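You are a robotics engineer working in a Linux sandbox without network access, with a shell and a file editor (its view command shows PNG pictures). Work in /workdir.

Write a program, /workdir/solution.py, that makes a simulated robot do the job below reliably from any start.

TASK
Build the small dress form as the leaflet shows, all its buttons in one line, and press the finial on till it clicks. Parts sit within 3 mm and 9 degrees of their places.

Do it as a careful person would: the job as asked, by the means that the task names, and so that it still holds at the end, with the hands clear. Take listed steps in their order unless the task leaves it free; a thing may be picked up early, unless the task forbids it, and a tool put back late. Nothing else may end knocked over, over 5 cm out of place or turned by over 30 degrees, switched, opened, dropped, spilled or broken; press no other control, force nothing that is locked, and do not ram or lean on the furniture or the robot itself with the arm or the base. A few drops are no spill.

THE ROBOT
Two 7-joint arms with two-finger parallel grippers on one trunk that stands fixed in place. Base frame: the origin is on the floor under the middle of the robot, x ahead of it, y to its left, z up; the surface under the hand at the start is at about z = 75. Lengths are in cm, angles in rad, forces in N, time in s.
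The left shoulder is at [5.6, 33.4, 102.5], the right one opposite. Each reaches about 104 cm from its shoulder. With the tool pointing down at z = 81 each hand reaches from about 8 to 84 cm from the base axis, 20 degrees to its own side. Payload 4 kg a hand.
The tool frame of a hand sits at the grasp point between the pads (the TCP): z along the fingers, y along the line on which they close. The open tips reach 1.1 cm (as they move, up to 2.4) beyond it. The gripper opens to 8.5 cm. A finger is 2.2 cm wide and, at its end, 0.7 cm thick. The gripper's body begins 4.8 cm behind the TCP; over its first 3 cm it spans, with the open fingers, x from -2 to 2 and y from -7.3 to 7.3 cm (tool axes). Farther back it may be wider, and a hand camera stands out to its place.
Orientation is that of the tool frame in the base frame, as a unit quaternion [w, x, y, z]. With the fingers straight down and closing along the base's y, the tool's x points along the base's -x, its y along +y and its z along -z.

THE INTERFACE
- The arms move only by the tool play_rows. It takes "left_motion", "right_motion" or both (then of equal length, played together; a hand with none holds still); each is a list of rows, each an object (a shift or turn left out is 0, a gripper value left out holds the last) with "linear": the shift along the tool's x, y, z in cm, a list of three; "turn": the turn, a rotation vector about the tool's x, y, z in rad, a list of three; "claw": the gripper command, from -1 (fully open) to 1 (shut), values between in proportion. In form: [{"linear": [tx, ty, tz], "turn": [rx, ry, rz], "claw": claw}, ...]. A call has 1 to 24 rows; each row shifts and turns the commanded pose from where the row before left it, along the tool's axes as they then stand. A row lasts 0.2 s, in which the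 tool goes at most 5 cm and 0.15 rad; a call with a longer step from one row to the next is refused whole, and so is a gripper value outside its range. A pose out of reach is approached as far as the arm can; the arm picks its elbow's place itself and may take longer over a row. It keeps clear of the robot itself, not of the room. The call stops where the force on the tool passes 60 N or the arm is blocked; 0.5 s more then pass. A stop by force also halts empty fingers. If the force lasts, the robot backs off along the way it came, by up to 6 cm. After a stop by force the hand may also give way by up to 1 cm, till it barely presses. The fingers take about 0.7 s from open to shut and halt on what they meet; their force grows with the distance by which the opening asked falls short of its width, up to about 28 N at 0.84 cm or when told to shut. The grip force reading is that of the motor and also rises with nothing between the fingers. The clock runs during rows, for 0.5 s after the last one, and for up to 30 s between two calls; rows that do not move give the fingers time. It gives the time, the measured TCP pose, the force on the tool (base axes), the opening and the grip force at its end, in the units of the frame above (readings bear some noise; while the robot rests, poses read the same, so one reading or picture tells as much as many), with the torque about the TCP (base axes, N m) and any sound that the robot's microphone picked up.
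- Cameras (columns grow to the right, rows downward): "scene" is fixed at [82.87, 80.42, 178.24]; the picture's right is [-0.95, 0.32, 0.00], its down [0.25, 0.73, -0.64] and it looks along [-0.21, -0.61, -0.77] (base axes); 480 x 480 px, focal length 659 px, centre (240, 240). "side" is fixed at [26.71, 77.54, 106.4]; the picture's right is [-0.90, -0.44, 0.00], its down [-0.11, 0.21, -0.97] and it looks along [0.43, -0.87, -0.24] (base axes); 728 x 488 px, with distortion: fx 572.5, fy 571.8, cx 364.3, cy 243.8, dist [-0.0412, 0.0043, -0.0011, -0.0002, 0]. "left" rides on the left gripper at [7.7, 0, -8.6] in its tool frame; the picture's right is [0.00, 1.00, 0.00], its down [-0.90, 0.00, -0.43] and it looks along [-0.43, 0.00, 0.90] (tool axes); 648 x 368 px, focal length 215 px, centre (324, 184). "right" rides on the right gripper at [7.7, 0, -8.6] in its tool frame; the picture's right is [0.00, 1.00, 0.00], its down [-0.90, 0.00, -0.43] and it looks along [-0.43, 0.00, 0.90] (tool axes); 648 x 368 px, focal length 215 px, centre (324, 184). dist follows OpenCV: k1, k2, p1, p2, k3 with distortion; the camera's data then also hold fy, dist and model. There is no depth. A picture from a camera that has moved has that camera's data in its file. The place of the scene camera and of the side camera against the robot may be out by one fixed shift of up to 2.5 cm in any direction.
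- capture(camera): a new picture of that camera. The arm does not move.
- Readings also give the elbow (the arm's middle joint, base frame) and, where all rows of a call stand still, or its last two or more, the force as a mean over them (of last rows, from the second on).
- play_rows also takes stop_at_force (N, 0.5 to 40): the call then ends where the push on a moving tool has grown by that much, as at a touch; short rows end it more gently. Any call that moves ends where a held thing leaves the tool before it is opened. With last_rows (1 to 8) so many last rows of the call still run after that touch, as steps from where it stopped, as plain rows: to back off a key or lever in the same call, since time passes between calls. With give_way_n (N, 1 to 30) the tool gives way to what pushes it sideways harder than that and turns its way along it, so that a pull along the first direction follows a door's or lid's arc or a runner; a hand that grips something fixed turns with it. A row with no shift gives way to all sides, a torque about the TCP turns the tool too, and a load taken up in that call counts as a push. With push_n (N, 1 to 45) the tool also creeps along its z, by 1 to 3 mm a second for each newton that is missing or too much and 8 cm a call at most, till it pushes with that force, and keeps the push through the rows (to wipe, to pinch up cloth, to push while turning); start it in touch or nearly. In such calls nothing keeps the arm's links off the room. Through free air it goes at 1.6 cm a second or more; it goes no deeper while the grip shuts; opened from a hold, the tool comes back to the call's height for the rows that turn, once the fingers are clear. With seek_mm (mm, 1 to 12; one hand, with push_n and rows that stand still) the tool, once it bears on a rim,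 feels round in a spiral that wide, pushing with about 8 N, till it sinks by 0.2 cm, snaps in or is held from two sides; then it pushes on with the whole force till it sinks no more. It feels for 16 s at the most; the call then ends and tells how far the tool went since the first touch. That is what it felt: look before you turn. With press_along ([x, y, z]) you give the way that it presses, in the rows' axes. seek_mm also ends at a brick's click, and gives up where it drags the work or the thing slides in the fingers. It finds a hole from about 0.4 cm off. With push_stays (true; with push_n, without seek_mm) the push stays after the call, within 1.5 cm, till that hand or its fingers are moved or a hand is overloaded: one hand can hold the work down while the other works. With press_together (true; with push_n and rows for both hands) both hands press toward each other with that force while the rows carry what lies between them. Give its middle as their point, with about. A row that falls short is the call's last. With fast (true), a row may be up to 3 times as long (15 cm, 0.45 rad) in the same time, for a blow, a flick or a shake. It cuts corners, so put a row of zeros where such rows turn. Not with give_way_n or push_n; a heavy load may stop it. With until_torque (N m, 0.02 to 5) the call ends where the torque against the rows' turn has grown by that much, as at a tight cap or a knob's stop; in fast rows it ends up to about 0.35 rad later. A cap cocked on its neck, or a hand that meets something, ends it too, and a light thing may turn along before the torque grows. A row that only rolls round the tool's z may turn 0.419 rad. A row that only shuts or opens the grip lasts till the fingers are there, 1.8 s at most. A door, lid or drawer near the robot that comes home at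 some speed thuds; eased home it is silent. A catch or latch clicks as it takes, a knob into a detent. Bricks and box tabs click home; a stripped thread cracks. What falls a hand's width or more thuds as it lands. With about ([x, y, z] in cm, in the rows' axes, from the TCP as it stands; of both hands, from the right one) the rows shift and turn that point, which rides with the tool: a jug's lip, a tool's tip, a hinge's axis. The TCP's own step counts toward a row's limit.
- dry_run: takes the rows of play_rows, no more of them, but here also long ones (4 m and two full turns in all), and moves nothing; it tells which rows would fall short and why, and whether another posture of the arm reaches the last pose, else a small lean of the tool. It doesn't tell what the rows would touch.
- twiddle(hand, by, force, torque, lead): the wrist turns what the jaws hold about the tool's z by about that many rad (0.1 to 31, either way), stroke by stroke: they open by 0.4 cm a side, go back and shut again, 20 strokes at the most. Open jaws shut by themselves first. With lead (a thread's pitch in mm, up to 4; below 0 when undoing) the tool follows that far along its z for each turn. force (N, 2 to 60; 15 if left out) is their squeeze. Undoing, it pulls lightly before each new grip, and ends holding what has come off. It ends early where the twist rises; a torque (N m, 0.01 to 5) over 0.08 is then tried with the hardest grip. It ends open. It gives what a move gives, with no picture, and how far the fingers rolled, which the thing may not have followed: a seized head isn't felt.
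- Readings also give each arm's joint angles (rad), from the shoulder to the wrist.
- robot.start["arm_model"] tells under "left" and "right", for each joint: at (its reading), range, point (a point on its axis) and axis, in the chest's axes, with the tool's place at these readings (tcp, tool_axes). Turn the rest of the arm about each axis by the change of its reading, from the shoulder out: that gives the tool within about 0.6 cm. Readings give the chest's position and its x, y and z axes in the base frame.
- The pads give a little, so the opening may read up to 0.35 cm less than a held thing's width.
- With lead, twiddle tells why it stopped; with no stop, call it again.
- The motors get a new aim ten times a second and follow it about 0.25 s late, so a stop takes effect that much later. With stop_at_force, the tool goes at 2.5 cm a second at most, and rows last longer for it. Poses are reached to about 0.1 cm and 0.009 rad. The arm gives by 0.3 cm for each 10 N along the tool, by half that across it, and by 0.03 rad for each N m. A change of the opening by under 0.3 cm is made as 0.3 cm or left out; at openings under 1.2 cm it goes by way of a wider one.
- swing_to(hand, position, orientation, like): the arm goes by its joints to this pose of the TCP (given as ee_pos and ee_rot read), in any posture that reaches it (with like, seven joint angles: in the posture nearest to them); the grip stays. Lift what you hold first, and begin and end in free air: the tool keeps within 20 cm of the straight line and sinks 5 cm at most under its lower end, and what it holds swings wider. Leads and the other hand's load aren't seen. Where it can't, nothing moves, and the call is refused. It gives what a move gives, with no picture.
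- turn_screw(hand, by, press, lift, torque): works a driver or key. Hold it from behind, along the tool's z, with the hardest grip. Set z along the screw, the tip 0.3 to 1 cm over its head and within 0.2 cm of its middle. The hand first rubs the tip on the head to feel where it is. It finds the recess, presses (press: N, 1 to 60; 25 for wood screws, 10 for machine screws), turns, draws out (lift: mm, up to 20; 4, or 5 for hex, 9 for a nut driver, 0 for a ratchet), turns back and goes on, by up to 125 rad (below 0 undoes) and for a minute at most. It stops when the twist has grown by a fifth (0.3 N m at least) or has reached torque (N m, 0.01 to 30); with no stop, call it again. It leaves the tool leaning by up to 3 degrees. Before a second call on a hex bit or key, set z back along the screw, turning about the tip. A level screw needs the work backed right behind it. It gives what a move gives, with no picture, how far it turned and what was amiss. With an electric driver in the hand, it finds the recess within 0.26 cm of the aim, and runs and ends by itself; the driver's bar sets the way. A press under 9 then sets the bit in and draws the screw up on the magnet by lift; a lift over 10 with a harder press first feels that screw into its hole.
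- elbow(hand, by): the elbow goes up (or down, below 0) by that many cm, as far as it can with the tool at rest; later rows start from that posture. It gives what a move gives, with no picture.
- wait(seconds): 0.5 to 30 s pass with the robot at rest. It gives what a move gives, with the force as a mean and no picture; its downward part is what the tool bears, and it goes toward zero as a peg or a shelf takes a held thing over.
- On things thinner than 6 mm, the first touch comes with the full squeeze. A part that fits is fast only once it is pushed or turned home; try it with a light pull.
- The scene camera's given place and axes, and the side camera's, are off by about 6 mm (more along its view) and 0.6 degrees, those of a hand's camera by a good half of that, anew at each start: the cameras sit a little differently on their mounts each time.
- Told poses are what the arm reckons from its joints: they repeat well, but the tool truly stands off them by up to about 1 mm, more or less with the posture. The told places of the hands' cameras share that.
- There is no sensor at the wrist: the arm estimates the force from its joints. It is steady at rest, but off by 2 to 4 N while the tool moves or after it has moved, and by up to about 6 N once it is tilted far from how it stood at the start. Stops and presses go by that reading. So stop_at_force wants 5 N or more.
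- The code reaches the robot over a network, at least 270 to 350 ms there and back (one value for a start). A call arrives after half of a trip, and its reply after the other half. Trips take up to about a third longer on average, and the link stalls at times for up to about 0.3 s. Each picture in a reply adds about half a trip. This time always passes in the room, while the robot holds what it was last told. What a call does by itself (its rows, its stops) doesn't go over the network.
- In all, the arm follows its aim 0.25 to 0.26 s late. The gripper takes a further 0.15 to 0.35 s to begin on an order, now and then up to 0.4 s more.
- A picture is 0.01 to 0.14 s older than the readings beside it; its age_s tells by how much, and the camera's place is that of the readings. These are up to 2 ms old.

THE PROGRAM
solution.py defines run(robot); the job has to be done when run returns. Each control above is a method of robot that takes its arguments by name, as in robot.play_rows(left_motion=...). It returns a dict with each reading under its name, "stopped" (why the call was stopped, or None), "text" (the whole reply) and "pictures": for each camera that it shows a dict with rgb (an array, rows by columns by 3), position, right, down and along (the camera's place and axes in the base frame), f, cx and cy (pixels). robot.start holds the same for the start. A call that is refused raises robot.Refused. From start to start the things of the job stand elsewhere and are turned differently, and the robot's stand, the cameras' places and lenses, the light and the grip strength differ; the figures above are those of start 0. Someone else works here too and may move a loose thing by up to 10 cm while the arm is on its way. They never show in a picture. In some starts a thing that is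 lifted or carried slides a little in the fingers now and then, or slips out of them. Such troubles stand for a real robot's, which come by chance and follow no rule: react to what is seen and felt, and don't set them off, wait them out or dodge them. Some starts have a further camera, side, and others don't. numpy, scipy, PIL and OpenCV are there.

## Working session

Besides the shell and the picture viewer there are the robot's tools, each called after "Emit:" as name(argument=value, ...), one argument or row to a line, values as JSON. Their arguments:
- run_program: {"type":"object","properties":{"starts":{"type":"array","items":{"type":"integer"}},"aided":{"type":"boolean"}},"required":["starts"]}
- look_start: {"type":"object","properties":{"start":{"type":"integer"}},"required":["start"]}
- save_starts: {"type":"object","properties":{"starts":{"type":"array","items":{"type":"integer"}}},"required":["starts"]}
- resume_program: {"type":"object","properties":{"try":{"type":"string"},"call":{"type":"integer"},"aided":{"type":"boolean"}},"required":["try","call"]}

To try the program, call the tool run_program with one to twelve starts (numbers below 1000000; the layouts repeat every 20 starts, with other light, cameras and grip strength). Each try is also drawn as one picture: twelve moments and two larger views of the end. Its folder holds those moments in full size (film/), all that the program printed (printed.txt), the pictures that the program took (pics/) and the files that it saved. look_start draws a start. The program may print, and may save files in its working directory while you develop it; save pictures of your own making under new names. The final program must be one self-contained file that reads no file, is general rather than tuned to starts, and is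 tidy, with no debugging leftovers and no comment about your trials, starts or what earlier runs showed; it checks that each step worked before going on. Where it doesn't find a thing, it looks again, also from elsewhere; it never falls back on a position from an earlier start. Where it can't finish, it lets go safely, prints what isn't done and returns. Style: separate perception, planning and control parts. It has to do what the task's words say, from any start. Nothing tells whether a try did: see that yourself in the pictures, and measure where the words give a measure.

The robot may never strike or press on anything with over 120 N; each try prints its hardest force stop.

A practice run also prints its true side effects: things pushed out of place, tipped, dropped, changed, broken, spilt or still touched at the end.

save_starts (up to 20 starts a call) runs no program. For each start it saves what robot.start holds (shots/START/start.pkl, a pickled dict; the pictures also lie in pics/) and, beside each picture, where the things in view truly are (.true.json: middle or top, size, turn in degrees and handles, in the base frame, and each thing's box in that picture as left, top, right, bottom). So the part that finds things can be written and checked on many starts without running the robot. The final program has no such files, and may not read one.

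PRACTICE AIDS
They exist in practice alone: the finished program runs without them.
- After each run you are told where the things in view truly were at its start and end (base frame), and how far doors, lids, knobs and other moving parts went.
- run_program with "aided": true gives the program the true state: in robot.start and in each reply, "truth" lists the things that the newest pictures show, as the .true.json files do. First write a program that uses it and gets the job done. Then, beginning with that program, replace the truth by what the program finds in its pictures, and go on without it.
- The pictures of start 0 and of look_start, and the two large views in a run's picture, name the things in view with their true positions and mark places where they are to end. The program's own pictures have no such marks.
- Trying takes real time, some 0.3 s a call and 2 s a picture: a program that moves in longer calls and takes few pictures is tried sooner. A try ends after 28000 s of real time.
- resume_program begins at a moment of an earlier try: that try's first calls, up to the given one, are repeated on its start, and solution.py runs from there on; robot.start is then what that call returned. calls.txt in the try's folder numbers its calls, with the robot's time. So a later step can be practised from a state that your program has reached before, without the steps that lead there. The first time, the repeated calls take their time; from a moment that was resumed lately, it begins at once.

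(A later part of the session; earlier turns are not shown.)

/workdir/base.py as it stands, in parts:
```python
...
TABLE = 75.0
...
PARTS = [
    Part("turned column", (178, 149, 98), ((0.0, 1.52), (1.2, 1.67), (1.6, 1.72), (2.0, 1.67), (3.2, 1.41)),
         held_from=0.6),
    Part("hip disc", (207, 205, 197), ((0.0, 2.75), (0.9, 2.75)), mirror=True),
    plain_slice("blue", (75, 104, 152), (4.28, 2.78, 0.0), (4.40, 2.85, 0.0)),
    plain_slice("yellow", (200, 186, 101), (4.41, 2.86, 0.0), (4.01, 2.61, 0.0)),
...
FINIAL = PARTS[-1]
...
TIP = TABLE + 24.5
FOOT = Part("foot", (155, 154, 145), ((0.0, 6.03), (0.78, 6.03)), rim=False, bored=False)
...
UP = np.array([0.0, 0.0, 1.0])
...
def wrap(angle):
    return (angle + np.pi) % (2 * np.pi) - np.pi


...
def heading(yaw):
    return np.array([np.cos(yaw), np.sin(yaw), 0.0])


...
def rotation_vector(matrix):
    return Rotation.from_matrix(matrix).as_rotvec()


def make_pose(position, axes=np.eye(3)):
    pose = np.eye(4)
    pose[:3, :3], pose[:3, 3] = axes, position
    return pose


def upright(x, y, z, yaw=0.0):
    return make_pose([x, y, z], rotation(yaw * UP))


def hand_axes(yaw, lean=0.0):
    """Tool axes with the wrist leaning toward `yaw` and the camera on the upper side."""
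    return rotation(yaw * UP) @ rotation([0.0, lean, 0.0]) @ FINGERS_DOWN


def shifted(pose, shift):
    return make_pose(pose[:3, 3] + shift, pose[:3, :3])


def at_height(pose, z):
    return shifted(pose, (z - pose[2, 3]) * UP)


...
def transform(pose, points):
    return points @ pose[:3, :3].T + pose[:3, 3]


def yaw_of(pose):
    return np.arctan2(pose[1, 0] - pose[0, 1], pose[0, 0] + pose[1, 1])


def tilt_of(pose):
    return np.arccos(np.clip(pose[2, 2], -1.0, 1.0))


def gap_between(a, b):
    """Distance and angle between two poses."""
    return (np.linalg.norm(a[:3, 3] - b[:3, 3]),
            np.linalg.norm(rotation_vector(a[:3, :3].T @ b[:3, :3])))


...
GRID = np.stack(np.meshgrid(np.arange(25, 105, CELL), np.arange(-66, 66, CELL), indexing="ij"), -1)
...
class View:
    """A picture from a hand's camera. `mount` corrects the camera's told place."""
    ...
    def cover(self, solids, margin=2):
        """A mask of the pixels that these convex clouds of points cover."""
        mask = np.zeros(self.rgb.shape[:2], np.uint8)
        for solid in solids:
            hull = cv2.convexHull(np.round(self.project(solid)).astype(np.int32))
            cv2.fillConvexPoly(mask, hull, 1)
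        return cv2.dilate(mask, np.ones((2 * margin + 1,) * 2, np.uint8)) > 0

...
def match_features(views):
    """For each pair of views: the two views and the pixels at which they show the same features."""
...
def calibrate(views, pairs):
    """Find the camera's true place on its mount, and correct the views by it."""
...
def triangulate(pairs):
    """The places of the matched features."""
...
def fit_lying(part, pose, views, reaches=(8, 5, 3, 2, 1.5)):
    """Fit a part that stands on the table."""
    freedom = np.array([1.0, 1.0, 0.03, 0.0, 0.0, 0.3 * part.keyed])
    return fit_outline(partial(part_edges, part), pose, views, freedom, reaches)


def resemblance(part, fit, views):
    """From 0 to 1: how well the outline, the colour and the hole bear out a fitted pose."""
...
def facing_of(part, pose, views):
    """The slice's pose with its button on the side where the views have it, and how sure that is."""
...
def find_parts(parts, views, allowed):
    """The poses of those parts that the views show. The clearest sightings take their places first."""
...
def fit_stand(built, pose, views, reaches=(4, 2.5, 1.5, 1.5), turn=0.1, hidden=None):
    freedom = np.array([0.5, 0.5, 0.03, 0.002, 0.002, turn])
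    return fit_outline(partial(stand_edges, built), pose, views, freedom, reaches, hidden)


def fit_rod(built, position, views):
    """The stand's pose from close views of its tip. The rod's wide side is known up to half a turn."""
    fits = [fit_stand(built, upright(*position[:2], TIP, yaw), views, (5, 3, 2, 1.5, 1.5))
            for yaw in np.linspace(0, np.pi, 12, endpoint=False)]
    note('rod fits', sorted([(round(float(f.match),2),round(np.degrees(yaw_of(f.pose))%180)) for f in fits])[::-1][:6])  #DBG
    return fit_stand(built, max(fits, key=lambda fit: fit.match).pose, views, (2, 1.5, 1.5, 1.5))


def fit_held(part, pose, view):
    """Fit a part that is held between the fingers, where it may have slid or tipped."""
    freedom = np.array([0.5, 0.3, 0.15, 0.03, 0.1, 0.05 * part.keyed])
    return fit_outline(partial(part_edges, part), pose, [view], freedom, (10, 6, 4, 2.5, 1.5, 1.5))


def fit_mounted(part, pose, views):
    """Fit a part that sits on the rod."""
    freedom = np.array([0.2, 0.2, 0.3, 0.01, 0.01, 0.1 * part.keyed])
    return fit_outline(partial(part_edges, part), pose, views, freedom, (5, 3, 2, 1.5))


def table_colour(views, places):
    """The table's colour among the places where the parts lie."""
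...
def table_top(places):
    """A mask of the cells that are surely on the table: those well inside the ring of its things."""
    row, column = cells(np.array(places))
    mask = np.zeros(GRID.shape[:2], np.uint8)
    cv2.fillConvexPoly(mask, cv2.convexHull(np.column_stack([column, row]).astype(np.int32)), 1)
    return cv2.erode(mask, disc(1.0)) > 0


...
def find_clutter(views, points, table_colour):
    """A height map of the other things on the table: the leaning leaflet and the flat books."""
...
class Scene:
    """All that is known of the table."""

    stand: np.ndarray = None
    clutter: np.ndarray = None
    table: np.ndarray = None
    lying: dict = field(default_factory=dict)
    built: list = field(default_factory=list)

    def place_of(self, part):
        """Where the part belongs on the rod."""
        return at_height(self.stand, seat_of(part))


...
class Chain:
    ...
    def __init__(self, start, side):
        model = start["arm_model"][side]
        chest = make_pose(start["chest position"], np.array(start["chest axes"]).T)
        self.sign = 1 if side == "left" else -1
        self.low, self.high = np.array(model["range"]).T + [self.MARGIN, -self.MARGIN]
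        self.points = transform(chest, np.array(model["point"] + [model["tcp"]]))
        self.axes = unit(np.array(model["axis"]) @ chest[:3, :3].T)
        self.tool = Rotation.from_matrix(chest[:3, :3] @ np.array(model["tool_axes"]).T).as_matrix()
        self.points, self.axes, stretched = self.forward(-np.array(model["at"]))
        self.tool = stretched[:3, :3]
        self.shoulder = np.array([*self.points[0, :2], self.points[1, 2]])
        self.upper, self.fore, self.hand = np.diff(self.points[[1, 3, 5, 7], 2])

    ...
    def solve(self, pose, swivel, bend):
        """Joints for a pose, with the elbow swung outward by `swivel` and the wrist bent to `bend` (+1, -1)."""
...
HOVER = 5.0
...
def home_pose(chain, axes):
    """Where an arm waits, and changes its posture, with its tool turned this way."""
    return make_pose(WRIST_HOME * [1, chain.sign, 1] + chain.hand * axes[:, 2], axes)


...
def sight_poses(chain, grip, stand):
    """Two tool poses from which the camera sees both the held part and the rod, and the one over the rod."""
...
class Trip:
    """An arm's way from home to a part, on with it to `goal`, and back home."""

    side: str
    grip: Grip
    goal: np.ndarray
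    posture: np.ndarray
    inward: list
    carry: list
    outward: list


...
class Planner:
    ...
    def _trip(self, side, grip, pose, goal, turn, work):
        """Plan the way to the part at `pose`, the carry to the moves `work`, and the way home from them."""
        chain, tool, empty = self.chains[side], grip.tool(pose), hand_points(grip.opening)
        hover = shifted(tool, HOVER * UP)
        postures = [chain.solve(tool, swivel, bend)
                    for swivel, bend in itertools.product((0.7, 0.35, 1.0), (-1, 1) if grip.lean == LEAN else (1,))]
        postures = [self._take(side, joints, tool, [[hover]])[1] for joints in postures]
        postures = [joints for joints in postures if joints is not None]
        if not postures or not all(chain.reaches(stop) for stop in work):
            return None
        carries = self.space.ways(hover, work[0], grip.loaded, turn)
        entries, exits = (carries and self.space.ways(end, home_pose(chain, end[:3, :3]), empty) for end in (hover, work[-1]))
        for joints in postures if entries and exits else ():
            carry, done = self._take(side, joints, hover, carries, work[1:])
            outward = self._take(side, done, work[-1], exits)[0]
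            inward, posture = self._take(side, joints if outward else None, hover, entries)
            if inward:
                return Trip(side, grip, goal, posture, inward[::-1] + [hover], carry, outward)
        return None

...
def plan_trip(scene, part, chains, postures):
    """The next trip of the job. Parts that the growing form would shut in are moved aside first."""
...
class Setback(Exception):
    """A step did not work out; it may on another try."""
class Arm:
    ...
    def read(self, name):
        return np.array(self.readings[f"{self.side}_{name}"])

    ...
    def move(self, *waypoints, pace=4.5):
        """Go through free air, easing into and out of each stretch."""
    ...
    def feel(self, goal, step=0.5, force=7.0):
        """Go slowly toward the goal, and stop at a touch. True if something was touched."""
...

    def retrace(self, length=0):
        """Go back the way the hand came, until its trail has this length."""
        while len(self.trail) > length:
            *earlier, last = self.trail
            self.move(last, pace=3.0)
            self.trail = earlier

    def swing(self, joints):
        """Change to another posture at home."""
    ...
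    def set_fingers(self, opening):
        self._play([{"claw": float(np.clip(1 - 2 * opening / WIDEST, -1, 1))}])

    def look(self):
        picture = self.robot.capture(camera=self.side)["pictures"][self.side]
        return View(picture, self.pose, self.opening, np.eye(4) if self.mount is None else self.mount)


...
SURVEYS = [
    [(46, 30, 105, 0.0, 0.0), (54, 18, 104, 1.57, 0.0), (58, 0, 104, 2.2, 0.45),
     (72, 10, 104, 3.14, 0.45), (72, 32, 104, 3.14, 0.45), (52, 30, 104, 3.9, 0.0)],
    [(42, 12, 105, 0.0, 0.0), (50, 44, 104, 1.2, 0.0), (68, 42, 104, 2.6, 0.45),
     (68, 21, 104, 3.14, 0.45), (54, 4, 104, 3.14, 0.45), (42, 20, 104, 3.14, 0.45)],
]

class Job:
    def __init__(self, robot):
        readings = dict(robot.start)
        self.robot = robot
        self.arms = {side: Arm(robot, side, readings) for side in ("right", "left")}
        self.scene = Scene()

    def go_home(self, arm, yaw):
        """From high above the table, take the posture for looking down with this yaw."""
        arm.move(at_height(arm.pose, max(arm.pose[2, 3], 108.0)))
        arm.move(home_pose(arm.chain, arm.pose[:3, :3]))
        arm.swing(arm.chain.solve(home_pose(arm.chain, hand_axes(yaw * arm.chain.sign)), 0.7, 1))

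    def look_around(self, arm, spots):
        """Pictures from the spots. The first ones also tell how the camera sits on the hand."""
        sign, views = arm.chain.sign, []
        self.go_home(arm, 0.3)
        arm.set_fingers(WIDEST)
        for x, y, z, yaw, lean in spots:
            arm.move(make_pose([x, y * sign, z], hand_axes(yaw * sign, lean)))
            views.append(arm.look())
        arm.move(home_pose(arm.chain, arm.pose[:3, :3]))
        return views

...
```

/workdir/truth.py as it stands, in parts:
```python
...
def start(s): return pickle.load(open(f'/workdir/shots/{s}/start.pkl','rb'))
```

View /workdir/start0/pics/000_scene.png

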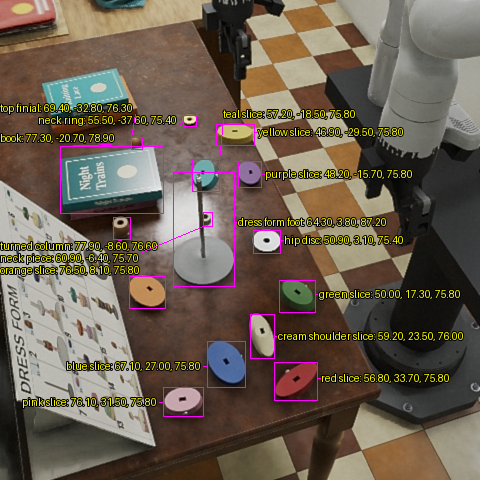

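```bash
cd /workdir && python - <<'EOF'
import re
p='src/42_plan.py'; s=open(p).read()
s=s.replace('''    """An arm's way from home to a part, on with it to `goal`, and back home."""

    side: str
    grip: Grip
    goal: np.ndarray
''','''    """An arm's way from home to a part at `source`, on with it to `goal`, and back home."""

    side: str
    grip: Grip
    source: np.ndarray
    goal: np.ndarray
''').replace("Trip(side, grip, goal, posture","Trip(side, grip, pose, goal, posture")
open(p,'w').write(s)

p='src/33_find.py'; s=open(p).read()
s+='''

def read_table(scene, views, points):
    """Enter what the views show into the scene. True if nothing is missing or in doubt."""
    loose = [part for part in PARTS if part not in scene.built]
    found = find_parts(loose + [FOOT], views, np.ones(GRID.shape[:2], bool))
    sure = len(found) > len(loose)
    for part in [part for part in found if part.keyed]:
        found[part], sureness = facing_of(part, found[part], views)
        sure = sure and sureness > 1.8
        if sureness < 3: note('  sureness', part.name, round(sureness,1))  #DBG
    if scene.table is None and len(found) > 5:
        places = [pose[:3, 3] for pose in found.values()]
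        scene.table, scene.colour = table_top(places), table_colour(views, places)
    if scene.table is not None:
        scene.clutter = find_clutter(views, points, scene.colour)
    if FOOT in found:
        scene.stand = upright(*found.pop(FOOT)[:2, 3], TIP, 0.0 if scene.stand is None else yaw_of(scene.stand))
    scene.lying = found
    return sure
'''
s=s.replace("    table: np.ndarray = None\n","    table: np.ndarray = None\n    colour: np.ndarray = None\n")
open(p,'w').write(s)

p='src/50_arm.py'; s=open(p).read()
s=s.replace('''    def retrace(self, length=0):
        """Go back the way the hand came, until its trail has this length."""
        while len(self.trail) > length:
''','''    def retrace(self, length=0):
        """Go back the way the hand came, until its trail has this length (below 0: by that many moves)."""
        for _ in self.trail[length:]:
''')
open(p,'w').write(s)

p='src/60_job.py'; s=open(p).read()
s=s.replace('''

class Job:''','''# Where a hand looks at the rod from: how far beyond it and to its left, as seen from the shoulder.
CLOSE_UPS = [(-10.2, 7.0), (-3.2, 7.0), (-7.2, 0.0), (-3.2, -7.0), (-10.2, -7.0)]


class Job:''')
s+='''
    def survey(self):
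        """Find the parts, the stand and the clutter. What is missed is looked for from other spots."""
        views, points = [], []
        for spots in SURVEYS:
            for arm in self.arms.values():
                fresh = self.look_around(arm, spots)
                pairs = match_features(fresh)
                if arm.mount is None:
                    arm.mount = calibrate(fresh, pairs)
                views += fresh
                points.append(triangulate(pairs))
            if read_table(self.scene, views, np.vstack(points)):
                break
        note('survey', self.robot_time(), 'missing', [p.name for p in PARTS if p not in self.scene.lying and p not in self.scene.built])  #DBG
        dump(self, 'survey', views=views, points=points)  #DBG
        if self.scene.stand is None or self.scene.clutter is None:
            raise Setback("the stand was not found")
        self.study_rod()

    def study_rod(self):
        """Find from close pictures how the flat rod is turned."""
        scene = self.scene
        foot = scene.stand[:3, 3]
        arm = self.arms["left" if foot[1] > 0 else "right"]
        away = np.arctan2(*(foot - arm.chain.shoulder)[1::-1])
        axes, views = hand_axes(away + np.pi, 0.45), []
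        self.go_home(arm, 2.8)
        arm.move(make_pose([50.0, 25.0 * arm.chain.sign, 106.0], axes))
        for ahead, left in CLOSE_UPS:
            pose = make_pose(foot + ahead * heading(away) + left * heading(away + np.pi / 2) + 3.5 * UP, axes)
            if arm.chain.solve(pose, 0.7, 1) is not None:
                arm.move(pose)
                views.append(arm.look())
        arm.move(at_height(arm.pose, 108.0), home_pose(arm.chain, axes))
        fit = fit_rod(scene.built, foot, views)
        note('rod', P(fit.pose), round(fit.match,2), TR('foot'))  #DBG
        dump(self, 'rod', views=views)  #DBG
        if fit.match < 0.4:
            raise Setback("the rod was not seen")
        turn = wrap(2 * (yaw_of(fit.pose) - yaw_of(scene.stand))) / 2
        if not any(part.keyed for part in scene.built):
            turn = wrap(2 * yaw_of(fit.pose)) / 2 - yaw_of(scene.stand)
        scene.stand = upright(*fit.pose[:2, 3], TIP, yaw_of(scene.stand) + turn)

    def spot(self, arm, part, expected):
        """Look at a part on the table from close by, and give its pose."""
        view = arm.look()
        fit = fit_lying(part, expected, [view], (12, 8, 5, 3, 2, 1.5))
        score = resemblance(part, fit, [view])
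        note('  spot', part.name, 'moved', np.round(gap_between(fit.pose, expected),2), 'score', round(score,2), P(fit.pose), TR(part.name))  #DBG
        dump(self, 'spot', views=[view], part=part.name, expected=expected)  #DBG
        distance, angle = gap_between(fit.pose, expected)
        if score < 0.35 or distance > 1.0 or angle > 0.2:
            raise Setback(f"the {part.name} is not where it was")
        self.scene.lying[part] = upright(*fit.pose[:2, 3], TABLE, yaw_of(fit.pose))
        return self.scene.lying[part]

    def take(self, arm, trip):
        """Go to the part and lift it. Gives the tool's pose at which it was gripped."""
        grip = trip.grip
        arm.swing(trip.posture)
        arm.set_fingers(grip.opening)
        arm.move(*trip.inward)
        tool = grip.tool(self.spot(arm, grip.part, trip.source))
        arm.move(shifted(tool, HOVER * UP))
        if arm.feel(tool) and arm.pose[2, 3] > tool[2, 3] + 0.3:
            raise Setback(f"something is in the way to the {grip.part.name}")
        arm.set_fingers(grip.width - 1.3)
        note('  grip', round(grip.width,2), arm.opening, arm.read('grasp_force'), arm.read('ft_force'))  #DBG
        if abs(arm.opening - grip.width + 0.2) > 0.6:
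            arm.set_fingers(grip.opening)
            raise Setback(f"the fingers missed the {grip.part.name}")
        return tool

    def set_down(self, arm, grip, tool):
        """Lower the held part to the table, let go of it and rise again."""
        mark = len(arm.trail)
        arm.feel(shifted(tool, 0.8 * UP))
        arm.feel(shifted(tool, -0.15 * UP), step=0.2)
        note('  down', np.round((arm.pose - tool)[:3,3],2), arm.read('ft_force'))  #DBG
        if arm.pose[2, 3] > tool[2, 3] + 0.5:
            raise Setback(f"something lies under the {grip.part.name}")
        arm.set_fingers(grip.opening)
        arm.retrace(mark)

    def aim(self, arm, grip, poses):
        """From two pictures of the rod and the held part: the part's pose in the tool's frame."""
        part, scene, views, hidden = grip.part, self.scene, [], []
        held = np.linalg.inv(grip.tool(np.eye(4)))
        for pose in poses:
            arm.move(pose)
            view = arm.look()
            fit = fit_held(part, view.tool @ held, view)
            held = np.linalg.inv(view.tool) @ fit.pose
            views.append(view)
            hidden.append(view.fingers | view.cover([transform(fit.pose, part.points)], 3))
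            note('  held', D(grip.tool(np.eye(4)) @ held), round(fit.match,2), fit.count, P(fit.pose), TR(part.name))  #DBG
        rod = fit_stand(scene.built, scene.stand, views, (6, 4, 2.5, 1.5, 1.5), 0.0, hidden)
        note('  stand', P(rod.pose), round(rod.match,2), rod.count, TR('foot'))  #DBG
        dump(self, 'aim', views=views, part=part.name, grip=(grip.yaw, grip.lean))  #DBG
        if fit.match < 0.3 or rod.match < 0.3:
            raise Setback(f"the {part.name} or the rod is not where it should be")
        scene.stand = upright(*rod.pose[:2, 3], TIP, yaw_of(scene.stand))
        return held

    def lower(self, arm, part, held):
        """Run the held part down the rod. True if it got to its place."""
        place = self.scene.place_of(part)

        def tool(z):
            return at_height(place, z) @ np.linalg.inv(held)

        arm.move(tool(TIP + 1.0), pace=2.0)
        for z, step in ((TIP - 2.2, 0.2), (place[2, 3] + 0.8, 0.5), (place[2, 3] - 0.25, 0.2)):
            if place[2, 3] - 0.3 < z < (arm.pose @ held)[2, 3] and arm.feel(tool(z), step):
                break
        above = (arm.pose @ held)[2, 3] - place[2, 3]
        note('  lowered', round(above,2), arm.read('ft_force'), arm.opening)  #DBG
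        return above < 0.35

    def press(self, arm):
        """Press the held finial down, a little harder each time, until it clicks."""
        for force in (12, 12, 12):
            arm.feel(shifted(arm.pose, -1.2 * UP), 0.1, force)
            note('  press', arm.pose[:3,3], arm.read('ft_force'), arm.readings['text'][-200:])  #DBG

    def thread(self, arm, trip):
        """Put the held part on the rod, and see that it sits there."""
        grip, part, scene = trip.grip, trip.grip.part, self.scene
        aside, behind, over = sight_poses(arm.chain, grip, scene.stand)
        mark = len(arm.trail)
        for _ in range(3):
            held = self.aim(arm, grip, [aside, behind])
            over_rod = len(arm.trail) + 1
            if self.lower(arm, part, held) or part is FINIAL:
                break
            arm.retrace(mark + 1)
        else:
            raise Setback(f"the {part.name} does not go onto the rod")
        if part is FINIAL:
            self.press(arm)
        arm.set_fingers(grip.opening)
        arm.trail = arm.trail[:over_rod] + [at_height(arm.pose, over[2, 3] + (3.0 if part is FINIAL else 0.0))]
        arm.retrace(-1)
        arm.move(shifted(behind, 4.0 * UP))
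        view = arm.look()
        fit = fit_mounted(part, scene.place_of(part), [view])
        note('  mounted', D(np.linalg.inv(scene.place_of(part)) @ fit.pose), round(fit.match,2), round(resemblance(part, fit, [view]),2), TR(part.name), TR('foot'))  #DBG
        dump(self, 'mounted', views=[view], part=part.name)  #DBG
        del scene.lying[part]
        scene.built.append(part)

    def make(self, trip):
        """Carry out a trip. After a setback the part is put back and the arm goes home the way it came."""
        arm, grip, gripped = self.arms[trip.side], trip.grip, None
        note(self.robot_time(), grip.part.name, trip.side, 'lean', grip.lean, 'yaw', round(grip.yaw,2), 'to', P(trip.goal))  #DBG
        try:
            gripped = self.take(arm, trip)
            arm.retrace(-1)
            mark = len(arm.trail)
            arm.move(*trip.carry)
            if trip.goal[2, 3] > TABLE + 1.0:
                self.thread(arm, trip)
            else:
                self.set_down(arm, grip, grip.tool(trip.goal))
                self.spot(arm, grip.part, trip.goal)
            arm.move(*trip.outward)
        except Setback:
            if gripped is not None and abs(arm.opening - grip.width + 0.2) < 0.6:
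                arm.retrace(mark)
                self.set_down(arm, grip, gripped)
            arm.retrace()
            raise

    def robot_time(self): return self.arms['left'].readings['t']  #DBG

    def build(self):
        scene, setbacks, surveyed = self.scene, 0, False
        chains = {side: arm.chain for side, arm in self.arms.items()}
        for arm in self.arms.values():
            self.go_home(arm, 0.3)
        while len(scene.built) < len(PARTS) and setbacks < 3:
            part = PARTS[len(scene.built)]
            try:
                if not surveyed:
                    self.survey()
                    surveyed = True
                postures = {side: arm.read("joint angles") for side, arm in self.arms.items()}
                trip = part in scene.lying and plan_trip(scene, part, chains, postures)
                if not trip:
                    raise Setback(f"no way was found to take the {part.name}")
                self.make(trip)
            except Setback as setback:
                print(setback)
                note('SETBACK', self.robot_time(), setback)  #DBG
                setbacks, surveyed = setbacks + 1, False


def run(robot):
    robot = Spy(robot)  #DBG
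    Job(robot).build()
'''
open(p,'w').write(s)
EOF
cat > dev/hooks.py <<'EOF'


import pickle, time
DEBUG={}; TRUE={}; COUNT=[0]
np.set_printoptions(precision=2,suppress=True,linewidth=200)
def note(*a):
    with open('log.txt','a') as f: print(*a,file=f)
def P(p): return '[%.2f %.2f %.2f y%.1f t%.1f]'%(*p[:3,3],np.degrees(yaw_of(p)),np.degrees(tilt_of(p)))
def D(p): return '<%.2f %.2f %.2f | %.1f %.1f %.1f>'%(*p[:3,3],*np.degrees(rotation_vector(p[:3,:3])))
def TR(n):
    t=TRUE.get({'shoulder slice':'cream shoulder slice','finial':'top finial','foot':'dress form foot'}.get(n,n))
    return '' if t is None else 'T%s y%s h%s'%(t['centre'],t.get('yaw'),t['size'][2])
def vdump(v): return ({'rgb':cv2.imencode('.png',v.rgb)[1],'right':v.told[:3,0],'down':v.told[:3,1],'along':v.told[:3,2],'position':v.told[:3,3],'f':v.focal,'cx':v.centre[0]+.5,'cy':v.centre[1]+.5},v.tool,v.opening,v.mount)
def vload(d): return View({**d[0],'rgb':cv2.imdecode(d[0]['rgb'],1)},*d[1:])
def dump(job,kind,views=(),**kw):
    sc=job.scene; COUNT[0]+=1
    extra=dict(clutter=None if sc.clutter is None else sc.clutter.astype(np.float16),table=sc.table,colour=sc.colour) if kind in('survey','noplan') else {}
    pickle.dump(dict(kw,views=[vdump(v) for v in views],stand=sc.stand,lying={p.name:q for p,q in sc.lying.items()},built=len(sc.built),truth=dict(TRUE),joints={s:a.read('joint angles') for s,a in job.arms.items()},**extra),open('d%03d_%s.pkl'%(COUNT[0],kind),'wb'))
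class Spy:
    def __init__(s,r): s.r=r; s.see(r.start); pickle.dump({k:v for k,v in r.start.items() if k!='pictures'},open('start.pkl','wb'))
    def see(s,o):
        for t in o.get('truth') or []: TRUE[t['name']]=t
    def __getattr__(s,k):
        a=getattr(s.r,k)
        if k!='capture': return a
        def f(**kw): o=a(**kw); s.see(o); return o
        return f
EOF
echo 'cd /workdir; cat src/*.py dev/hooks.py > base.py; cp base.py solution.py' > mk.sh; sh mk.sh; python -c "import base"; df -h /workdir | tail -1; du -sh runs
```

```text
/dev/vda        252G  2.5G   79G   4% /
1021M	runs
```

Emit:
run_program(
  starts=[0],
  aided=true,
)

```text
start 0: the program ran to its end; ended at 1367 s after 557 calls; force stops 0; side effects: form teal on the floor; picture: runs/009_start0/film.png
truly, at the start (base frame, cm): dress form foot middle [64.3, 3.8, 87.2], turned 87.0 degrees; turned column middle [77.9, -8.6, 76.6], turned -151.0 degrees; hip disc middle [50.9, 3.1, 75.4], turned 46.0 degrees; blue slice middle [67.1, 27.0, 75.8], turned -79.0 degrees; yellow slice middle [46.9, -29.5, 75.8], turned -22.0 degrees; green slice middle [50.0, 17.3, 75.8], turned -63.0 degrees; pink slice middle [76.1, 31.5, 75.8], turned 174.0 degrees; purple slice middle [48.2, -15.7, 75.8], turned 78.0 degrees; orange slice middle [76.5, 8.1, 75.8], turned 116.0 degrees; teal slice middle [57.2, -18.5, 75.8], turned -112.0 degrees; red slice middle [56.8, 33.7, 75.8], turned 21.0 degrees; cream shoulder slice middle [59.2, 23.5, 76.0], turned -93.0 degrees; neck piece middle [60.9, -6.4, 75.7], turned 42.0 degrees; neck ring middle [55.5, -37.6, 75.4], turned -173.0 degrees; top finial middle [69.4, -32.8, 76.3], turned 134.0 degrees; book middle [77.3, -20.7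, 78.9], turned -96.0 degrees
truly, at the end (base frame, cm): dress form foot middle [64.4, 3.8, 87.2], turned 87.0 degrees; turned column middle [64.4, 3.8, 78.6], turned -122.0 degrees; hip disc middle [64.5, 3.8, 80.6], turned 47.0 degrees; blue slice middle [64.4, 3.8, 81.9], turned 87.0 degrees; yellow slice middle [64.4, 3.8, 83.5], turned 87.0 degrees; green slice middle [64.4, 3.8, 85.1], turned 86.0 degrees; pink slice middle [64.4, 3.8, 86.7], turned 86.0 degrees; purple slice middle [64.7, 3.8, 88.3], turned 86.0 degrees; orange slice middle [65.0, 3.8, 89.9], turned 87.0 degrees; teal slice middle [27.3, -78.0, 0.8], turned 29.0 degrees; red slice middle [56.8, 33.7, 75.8], turned 21.0 degrees; cream shoulder slice middle [59.2, 23.5, 76.0], turned -93.0 degrees; neck piece middle [60.9, -6.4, 75.7], turned 42.0 degrees; neck ring middle [55.5, -37.6, 75.4], turned -173.0 degrees; top finial middle [69.4, -32.8, 76.3], turned 134.0 degrees; book middle [77.4, -50.1, 78.9], turned -88.0 degrees
something lies under the teal slice
no way was found to take the teal slice
no way was found to take the teal slice
```

```bash
cd /workdir && cat runs/009_start0/log.txt | cut -c1-190; ls runs/009_start0 | head -5
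```

```text
  sureness shoulder slice 1.9
survey 73.7 missing []
rod fits [(0.91, 84), (0.9, 89), (0.88, 93), (0.78, 125), (0.77, 131), (0.75, 49)]
rod [64.41 3.72 99.56 y86.2 t0.0] 0.9 T[64.3, 3.8, 87.2] y87.0 h24.5
110.0 turned column left lean 0.5 yaw 1.83 to [53.50 -3.00 75.00 y10.3 t0.0]
    short left 0.23 0.006 [-0.19  1.18 -1.08  0.91  0.67  1.04  0.63]
  spot turned column moved [0.15 0.  ] score 0.48 [77.93 -8.64 75.01 y10.3 t0.0] T[77.9, -8.6, 76.6] y-151.0 h3.2
  grip 3.44 3.35 27.6 [-2.4 -0.6  1.5]
  down [ 0.01 -0.07  0.03] [-3.6 -1.8  3.8]
    short left 0.21 0.01 [ 0.08  0.91 -0.67  1.78  0.94  0.25 -0.18]
  spot turned column moved [0.03 0.  ] score 0.35 [53.52 -3.01 75.00 y10.3 t0.0] T[53.5, -3.0, 76.6] y-151.0 h3.2
153.1 turned column left lean 1.03 yaw 0.52 to [64.41 3.72 77.00 y86.2 t0.0]
    short left 0.25 0.006 [-0.05  1.01 -0.36  1.68  1.97 -0.8  -0.67]
  spot turned column moved [0.03 0.  ] score 0.76 [53.50 -3.03 75.01 y57.6 t0.0] T[53.5, -3.0, 76.6] y-151.0 h3.2
  grip 3.44 3.32 28.3 [-1.6  0.6 -0.1]
  held <-0.03 -0.03 0.09 | -0.1 1.5 -0.0> 0.87 122 [56.64 2.04 100.60 y86.3 t1.7] T[56.6, 2.2, 102.1] y-122.0 h3.2
  held <0.12 0.02 0.15 | 0.5 -0.5 -0.0> 0.94 123 [61.84 8.97 100.70 y86.3 t1.2] T[61.8, 8.9, 102.2] y-122.0 h3.2
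  stand [64.42 3.70 99.50 y86.2 t0.0] 0.76 123 T[64.3, 3.8, 87.2] y87.0 h24.5
    ! 202.2 {} stopped in row 5 (left hand): the force on the tool changed by as much as was asked; the commanded pose now lies on the row's line, as far along as the tool got
  lowered 9.1 [-3.4  0.2  0.4] 3.32
  held <0.00 -0.04 0.09 | -0.2 0.8 -0.0> 0.86 123 [56.69 2.12 100.58 y86.3 t1.1] T[56.6, 2.2, 102.1] y-122.0 h3.2
  held <0.13 0.03 0.19 | 0.6 -0.9 -0.0> 0.95 121 [61.83 9.00 100.69 y85.9 t1.2] T[61.8, 9.0, 102.1] y-122.0 h3.2
  stand [64.42 3.68 99.50 y86.2 t0.1] 0.79 124 T[64.3, 3.8, 87.2] y87.0 h24.5
    ! 233.7 {} stopped in row 6 (left hand): the force on the tool changed by as much as was asked; the commanded pose now lies on the row's line, as far along as the tool got
  lowered 0.18 [-3.8 -0.6  0.6] 3.32
  mounted <0.01 -0.03 -0.03 | 0.0 0.0 0.0> 0.89 0.4 T[64.4, 3.7, 78.6] y-122.0 h3.2 T[64.3, 3.8, 87.2] y87.0 h24.5
244.3 hip disc right lean 1.03 yaw 1.57 to [64.42 3.68 80.20 y86.2 t0.0]
    short right 0.26 0.003 [-0.56  0.66 -1.51  2.23 -1.22 -1.23  1.13]
  spot hip disc moved [0.1 0. ] score 0.97 [50.84 3.17 75.01 y86.2 t0.0] T[50.9, 3.1, 75.4] y46.0 h0.9
  grip 5.5 5.36 28.2 [-1.4  1.6  3.2]
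  held <0.05 -0.06 0.01 | -0.3 -0.8 0.0> 0.97 139 [61.94 -4.91 100.44 y86.3 t0.8] T[62.0, -5.0, 100.9] y46.0 h0.9
  held <0.05 -0.07 0.04 | -0.4 -0.4 -0.0> 1.0 140 [57.07 4.23 100.47 y86.2 t0.5] T[57.1, 4.2, 100.9] y46.0 h0.9
  stand [64.32 3.86 99.50 y86.2 t0.0] 0.75 75 T[64.3, 3.8, 87.2] y87.0 h24.5
    ! 298.9 {} stopped in row 7 (right hand): the force on the tool changed by as much as was asked; the commanded pose now lies on the row's line, as far along as the tool got
  lowered 0.04 [-1.2  2.3  6. ] 5.36
  mounted <-0.04 -0.04 -0.07 | 0.0 0.0 -0.0> 0.92 0.78 T[64.4, 3.8, 80.6] y47.0 h0.9 T[64.3, 3.8, 87.2] y87.0 h24.5
    short right 0.2 0.001 [-1.26  0.84 -2.01  1.55 -1.71 -1.08  2.43]
311.3 blue slice left lean 0.0 yaw 3.14 to [52.00 7.50 75.00 y86.2 t0.0]
  spot blue slice moved [0.1 0. ] score 0.43 [67.13 26.92 75.02 y-78.4 t0.0] T[67.1, 27.0, 75.8] y-79.0 h1.6
  grip 5.7 5.61 27.5 [-0.1 -1.1  0.1]
  down [0.02 0.02 0.04] [-0.6 -1.8  3.6]
  spot blue slice moved [0.1 0. ] score 0.64 [52.06 7.41 74.99 y86.2 t0.0] T[52.0, 7.4, 75.8] y86.0 h1.6
362.7 blue slice right lean 1.03 yaw 3.14 to [64.32 3.86 81.10 y86.2 t0.0]
    short right 0.29 0.005 [-0.15  1.1  -0.69  1.79  1.83 -0.4  -0.52]
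  spot blue slice moved [0.07 0.  ] score 0.85 [52.00 7.44 75.00 y86.2 t0.0] T[52.0, 7.4, 75.8] y86.0 h1.6
  grip 5.7 5.61 27.6 [0.4 0.1 1.5]
  held <-0.06 0.03 0.03 | -0.0 0.4 -0.1> 0.97 118 [55.35 2.40 100.56 y86.1 t0.3] T[55.4, 2.4, 101.3] y86.0 h1.6
  held <-0.07 0.05 0.06 | -0.1 0.2 -0.1> 0.98 120 [63.59 -6.17 100.48 y86.1 t0.0] T[63.6, -6.2, 101.2] y86.0 h1.6
  stand [64.35 3.94 99.50 y86.2 t0.0] 0.62 64 T[64.3, 3.8, 87.2] y87.0 h24.5
    ! 415.4 {} stopped in row 7 (right hand): the force on the tool changed by as much as was asked; the commanded pose now lies on the row's line, as far along as the tool got
  lowered 6.22 [-1.6 -4.2  0.3] 5.61
  held <-0.06 0.03 0.03 | 0.0 0.4 -0.1> 0.95 121 [55.40 2.44 100.52 y85.9 t0.3] T[55.4, 2.4, 101.3] y86.0 h1.6
  held <-0.02 0.07 -0.02 | 0.4 -0.4 -0.8> 0.94 121 [63.54 -6.22 100.50 y85.5 t0.2] T[63.6, -6.3, 101.3] y86.0 h1.6
  stand [64.33 3.95 99.50 y86.2 t0.0] 0.69 67 T[64.3, 3.8, 87.2] y87.0 h24.5
  lowered 0.03 [-6.7 -7.1  6.8] 5.61
    short right 0.42 0.009 [-0.01  0.81 -0.35  1.25  2.24 -1.   -1.35]
  mounted <-0.03 -0.02 0.05 | 0.0 -0.0 0.9> 0.9 0.8 T[64.4, 3.8, 81.9] y87.0 h1.6 T[64.4, 3.8, 87.2] y87.0 h24.5
459.0 yellow slice right lean 0.0 yaw 3.14 to [49.00 -27.00 75.00 y86.2 t0.0]
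  spot yellow slice moved [0.04 0.01] score 0.88 [46.79 -29.42 75.05 y-21.7 t0.0] T[46.9, -29.5, 75.8] y-22.0 h1.6
  grip 5.72 5.52 27.8 [-0.2  0.2  2. ]
  down [-0.03 -0.01 -0.06] [ 0.8 -0.7  3.3]
  spot yellow slice moved [0.16 0.  ] score 0.9 [48.94 -26.85 75.00 y86.2 t0.0] T[49.0, -26.9, 75.8] y86.0 h1.6
505.9 yellow slice right lean 1.03 yaw 3.14 to [64.33 3.95 82.70 y86.2 t0.0]
  spot yellow slice moved [0.08 0.01] score 0.69 [48.99 -26.78 75.00 y85.8 t0.0] T[49.0, -26.9, 75.8] y86.0 h1.6
  grip 5.72 5.49 26.2 [-2.3 -0.6  2.2]
  held <0.02 0.03 -0.09 | 0.0 1.5 0.9> 0.87 172 [55.32 2.57 100.45 y87.6 t1.6] T[55.3, 2.5, 101.2] y88.0 h1.6
  held <0.09 0.10 -0.18 | 1.0 -0.3 0.3> 0.87 174 [63.61 -6.01 100.31 y86.5 t0.6] T[63.7, -6.2, 101.2] y87.0 h1.6
  stand [64.32 3.95 99.50 y86.2 t0.0] 0.77 70 T[64.4, 3.8, 87.2] y87.0 h24.5
  lowered -0.04 [-0.9  0.3  3.1] 5.49
  mounted <-0.02 -0.06 0.00 | 0.0 -0.0 0.6> 0.91 0.61 T[64.4, 3.8, 83.5] y87.0 h1.6 T[64.4, 3.8, 87.2] y87.0 h24.5
569.2 green slice left lean 0.0 yaw 3.14 to [52.00 16.50 75.00 y86.2 t0.0]
  spot green slice moved [0.03 0.02] score 0.49 [50.01 17.19 75.01 y-63.6 t0.0] T[50.0, 17.3, 75.8] y-63.0 h1.6
  grip 5.24 4.93 22.6 [-1.6  0.7 -1.2]
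  down [0.02 0.02 0.15] [-2.3 -1.   5.3]
    short left 0.3 0.002 [ 0.18  0.78 -0.25  1.68  0.26  0.72 -2.07]
  spot green slice moved [0.08 0.01] score 0.75 [52.08 16.46 75.00 y85.9 t0.0] T[52.0, 16.5, 75.8] y86.0 h1.6
615.7 green slice right lean 1.03 yaw 3.14 to [64.32 3.95 84.30 y86.2 t0.0]
    short right 0.22 0.004 [ 0.04  1.13 -0.7   1.66  1.69 -0.33 -0.52]
  spot green slice moved [0.13 0.01] score 0.77 [51.98 16.56 75.00 y86.3 t0.0] T[52.0, 16.5, 75.8] y86.0 h1.6
  grip 5.24 4.96 23.9 [-1.5  1.2  0.3]
  held <0.06 0.07 -0.09 | 0.1 -0.4 0.5> 0.96 195 [55.47 2.58 100.42 y86.8 t0.1] T[55.5, 2.5, 101.2] y86.0 h1.6
  held <0.11 0.07 0.01 | -0.0 -0.3 0.1> 0.97 203 [63.70 -5.38 100.42 y86.3 t0.4] T[63.7, -5.5, 101.2] y86.0 h1.6
  stand [64.38 3.93 99.50 y86.2 t0.0] 0.72 76 T[64.4, 3.8, 87.2] y87.0 h24.5
    ! 658.8 {} stopped in row 7 (right hand): the force on the tool changed by as much as was asked; the commanded pose now lies on the row's line, as far along as the tool got
  lowered 0.08 [-0.6  0.8  0.4] 4.96
  mounted <0.09 0.02 -0.08 | -0.0 0.0 0.1> 0.82 0.64 T[64.4, 3.8, 85.1] y86.0 h1.6 T[64.4, 3.8, 87.2] y87.0 h24.5
669.4 pink slice left lean 0.25 yaw 0.0 to [53.50 16.50 75.00 y86.2 t0.0]
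    short left 0.4 0.005 [-0.3   1.09 -0.79  1.07  0.81  1.   -0.31]
  spot pink slice moved [0.1  0.05] score 0.56 [76.20 31.37 75.01 y174.8 t0.0] T[76.1, 31.5, 75.8] y174.0 h1.6
  grip 4.48 4.31 27.3 [-1.1 -0.9  0.3]
  down [0.06 0.05 0.07] [-1.5 -1.2  2.3]
  spot pink slice moved [0.09 0.01] score 0.61 [53.58 16.54 75.00 y87.0 t0.0] T[53.6, 16.6, 75.8] y85.0 h1.6
709.2 pink slice right lean 1.03 yaw 3.14 to [64.38 3.93 85.90 y86.2 t0.0]
    short right 0.4 0.007 [ 0.06  1.13 -0.68  1.59  1.88 -0.38 -0.7 ]
  spot pink slice moved [0.16 0.04] score 0.91 [53.51 16.69 75.01 y84.7 t0.0] T[53.6, 16.6, 75.8] y85.0 h1.6
  grip 4.48 4.37 28.2 [-0.8  0.7  0.3]
  held <0.05 0.08 0.08 | 0.2 1.0 1.1> 0.94 178 [55.94 2.54 100.53 y87.2 t1.0] T[56.0, 2.5, 101.2] y87.0 h1.6
  held <0.03 0.06 0.12 | 0.1 1.4 0.9> 0.93 178 [63.79 -4.28 100.67 y87.2 t1.4] T[63.8, -4.3, 101.3] y87.0 h1.6
  stand [64.39 3.88 99.50 y86.2 t0.0] 0.77 81 T[64.4, 3.8, 87.2] y87.0 h24.5
    ! 751.9 {} stopped in row 7 (right hand): the force on the tool changed by as much as was asked; the commanded pose now lies on the row's line, as far along as the tool got
  lowered 0.16 [-1.9  0.   2.2] 4.37
  mounted <-0.01 0.02 0.17 | 0.0 -0.0 -0.1> 0.9 0.75 T[64.4, 3.8, 86.7] y86.0 h1.6 T[64.4, 3.8, 87.2] y87.0 h24.5
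    short right 0.21 0.007 [-0.65  0.09 -0.29  1.55  2.17 -1.78 -1.36]
762.2 purple slice right lean 1.03 yaw 3.14 to [64.39 3.88 87.50 y86.2 t0.0]
    short right 0.21 0.003 [-0.74  1.05 -0.69  2.08  2.09 -0.51 -0.45]
  spot purple slice moved [0.07 0.01] score 0.81 [47.83 -15.56 75.02 y78.5 t0.0] T[48.2, -15.7, 75.8] y78.0 h1.6
  grip 4.98 4.93 27.9 [-2.3 -1.4  1.6]
  held <-0.00 0.05 0.01 | 0.2 -0.4 -0.4> 0.97 128 [55.75 2.39 100.47 y86.0 t0.6] T[56.1, 2.3, 101.2] y86.0 h1.6
  held <-0.00 0.09 0.04 | 0.2 0.3 -0.2> 0.97 127 [63.73 -4.73 100.62 y86.3 t0.4] T[64.1, -4.8, 101.3] y86.0 h1.6
  stand [64.40 3.89 99.50 y86.2 t0.0] 0.57 75 T[64.4, 3.8, 87.2] y87.0 h24.5
    ! 794.5 {} stopped in row 16 (right hand): the force on the tool changed by as much as was asked; the commanded pose now lies on the row's line, as far along as the tool got
  lowered 10.46 [-2.1 -0.8  1.3] 4.93
  held <-0.01 0.07 -0.02 | 0.2 -0.2 -0.4> 0.93 129 [55.72 2.46 100.47 y85.7 t0.6] T[56.1, 2.4, 101.2] y86.0 h1.6
  held <-0.07 0.02 -0.01 | 0.3 -0.0 -0.2> 0.95 129 [63.83 -4.69 100.49 y86.0 t0.3] T[64.2, -4.8, 101.2] y86.0 h1.6
  stand [64.38 3.86 99.50 y86.2 t0.0] 0.73 75 T[64.4, 3.8, 87.2] y87.0 h24.5
  lowered 0.08 [ 0.8 -2.9  3.5] 4.93
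    short right 0.28 0.002 [-0.08  0.84 -0.5   1.24  2.35 -0.95 -1.42]
  mounted <0.01 0.05 0.11 | -0.0 -0.1 -0.0> 0.92 0.69 T[64.7, 3.8, 88.3] y86.0 h1.6 T[64.4, 3.8, 87.2] y87.0 h24.5
829.9 orange slice left lean 1.03 yaw 0.0 to [64.38 3.86 89.10 y86.2 t0.0]
  spot orange slice moved [0.07 0.05] score 0.77 [76.03 7.84 75.03 y116.4 t0.0] T[76.5, 8.1, 75.8] y116.0 h1.6
  grip 5.66 5.61 27.4 [-2.6 -3.1 -0.7]
  held <-0.07 -0.07 0.02 | -0.6 1.6 -0.4> 0.99 126 [55.83 6.36 100.55 y85.8 t2.0] T[56.4, 6.5, 101.4] y86.0 h1.6
  held <-0.02 -0.08 0.04 | -1.1 2.2 -0.8> 0.92 123 [65.06 13.15 100.50 y85.4 t2.2] T[65.6, 13.2, 101.4] y86.0 h1.6
  stand [64.43 3.73 99.50 y86.2 t0.0] 0.77 75 T[64.4, 3.8, 87.2] y87.0 h24.5
  lowered 0.03 [-1.9  3.8  2.6] 5.61
    short left 0.29 0.002 [-0.23  0.94 -0.66  1.07  2.63 -1.18 -1.5 ]
  mounted <0.04 0.02 0.09 | -0.0 0.1 1.0> 0.84 0.68 T[65.0, 3.8, 89.9] y87.0 h1.6 T[64.4, 3.8, 87.2] y87.0 h24.5
892.5 teal slice right lean 0.0 yaw 0.0 to [58.00 -18.00 75.00 y86.2 t0.0]
    short right 0.24 0.007 [-0.18  0.94 -0.86  1.48  0.77  1.08  0.35]
  spot teal slice moved [0.02 0.01] score 0.91 [57.74 -18.68 75.03 y-112.5 t0.0] T[57.2, -18.5, 75.8] y-112.0 h1.6
  grip 5.7 5.36 24.6 [-2.   0.4  3.3]
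    ! 934.0 {} stopped in row 4 (right hand): the force on the tool changed by as much as was asked; the commanded pose now lies on the row's line, as far along as the tool got
  down [-0.03 -0.07  0.8 ] [-0.7 -1.1  2.2]
    ! 950.5 {} stopped in row 4 (right hand): the force on the tool changed by as much as was asked; the commanded pose now lies on the row's line, as far along as the tool got
  down [-0.05 -0.    0.77] [-2.   0.2  1. ]
SETBACK 950.5 something lies under the teal slice
    ! 964.3 {'heard': 'thud, thud'} None
  sureness shoulder slice 2.0
survey 1127.1 missing ['teal slice']
    short left 0.25 0.005 [-1.46  0.48 -1.64  1.55  0.34  1.18  0.32]
rod fits [(0.72, 89), (0.71, 87), (0.7, 91), (0.64, 130), (0.64, 123), (0.62, 63)]
rod [64.47 3.74 99.54 y88.4 t0.0] 0.73 T[64.4, 3.8, 87.2] y87.0 h24.5
SETBACK 1165.3 no way was found to take the teal slice
  sureness shoulder slice 2.0
survey 1330.0 missing ['teal slice']
rod fits [(0.72, 90), (0.71, 88), (0.71, 86), (0.64, 126), (0.63, 131), (0.61, 149)]
rod [64.47 3.75 99.54 y87.9 t0.0] 0.72 T[64.4, 3.8, 87.2] y87.0 h24.5
SETBACK 1366.9 no way was found to take the teal slice
calls.txt
d001_survey.pkl
d002_rod.pkl
d003_spot.pkl
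d004_spot.pkl
```

View /workdir/runs/009_start0/film.png

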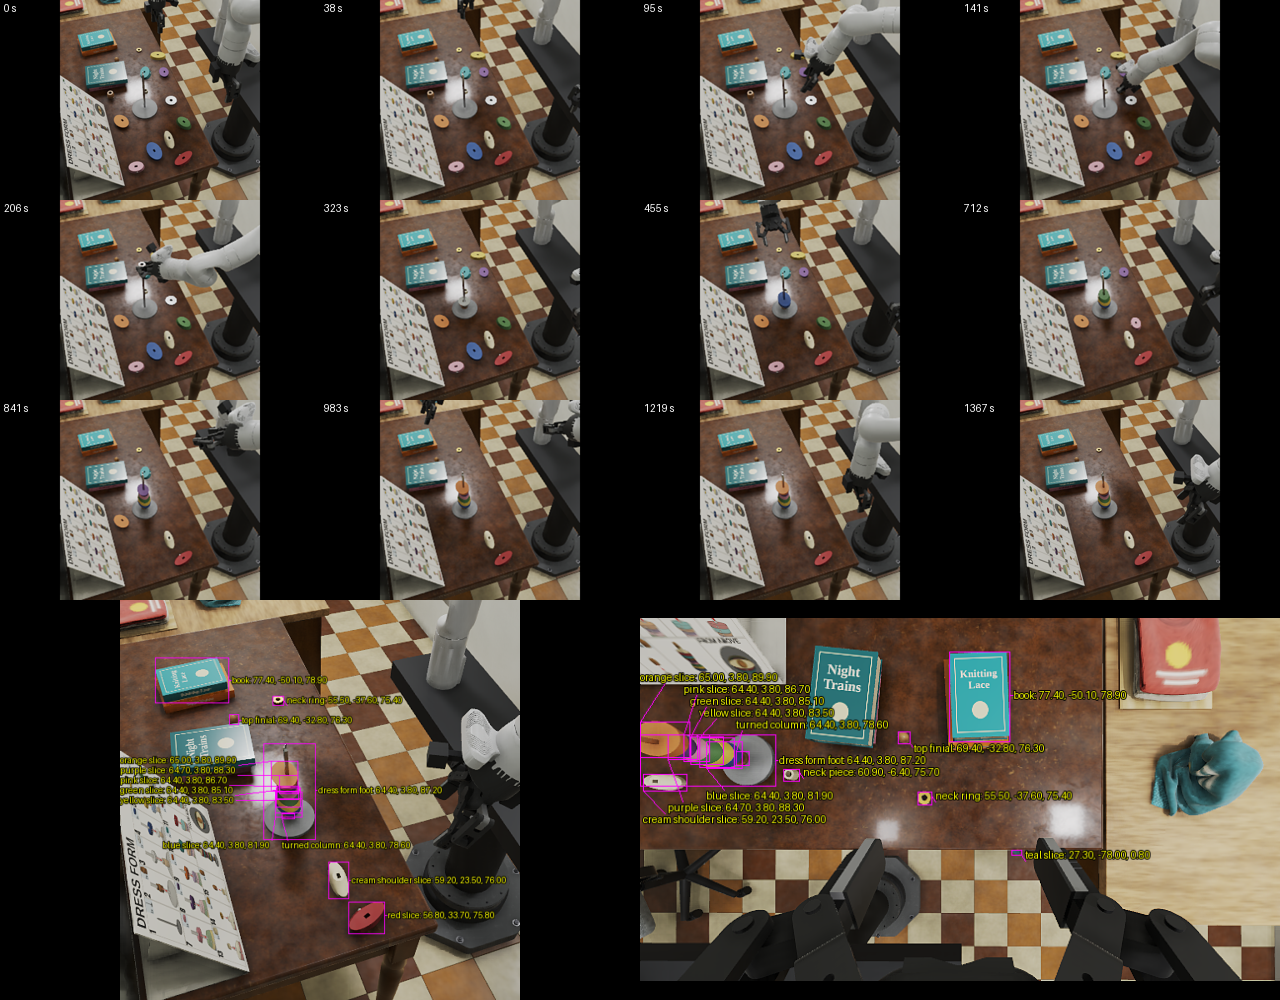

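```bash
cd /workdir && awk '$0 ~ / 9[0-5][0-9]\./' runs/009_start0/calls.txt | cut -c1-150 | head -30; head -3 runs/009_start0/calls.txt | cut -c1-200
```

```text
371 904.2 s swing_to
372 905.7 s play_rows
373 907.1 s play_rows
374 911.5 s play_rows
375 911.9 s capture
376 913.5 s play_rows
377 916.7 s play_rows
378 918.3 s play_rows
379 920.6 s play_rows
380 925.1 s play_rows
381 929.5 s play_rows
382 932.4 s play_rows
383 934.0 s play_rows
384 935.4 s play_rows
385 937.3 s play_rows
386 941.7 s play_rows
387 946.1 s play_rows
388 948.8 s play_rows
389 950.5 s play_rows
390 953.9 s play_rows
391 957.5 s play_rows
1 1.5 s play_rows
2 4.8 s play_rows
3 6.8 s swing_to
```

```bash
cd /workdir && cat > dev/exp.py <<'EOF'
class Fake:
    def __init__(s,r,S): s.r=r; s.start={**S,**r.start}
    def __getattr__(s,k): return getattr(s.r,k)
def run(robot):
    S=pickle.load(open('/workdir/runs/009_start0/start.pkl','rb')) if False else START
    robot=Spy(Fake(robot,S)); J=Job(robot); A=J.arms['right']; out=[]
    def shot(tag):
        v=A.look(); cv2.imwrite('x_%s.png'%tag,v.rgb[...,::-1]); note(tag,P(A.pose),A.opening,A.read('grasp_force'),TRUE.get('teal slice')); out.append(vdump(v))
    shot('a'); A.set_fingers(4.4); shot('b'); A.move(shifted(A.pose,5*UP)); shot('c'); robot.wait(seconds=10); shot('d'); robot.wait(seconds=20); shot('e')
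    pickle.dump(out,open('x.pkl','wb'))
EOF
python - <<'EOF'
import pickle,numpy as np
S=pickle.load(open('/workdir/runs/009_start0/start.pkl','rb'))
def c(x):
    if isinstance(x,dict): return {k:c(v) for k,v in x.items()}
    if isinstance(x,np.ndarray): return x.tolist()
    return x
open('/workdir/solution.py','w').write(open('/workdir/base.py').read()+'\nSTART='+repr({'arm_model':c(S['arm_model'])})+'\n'+open('/workdir/dev/exp.py').read())
EOF
```

```text
(no output)
```

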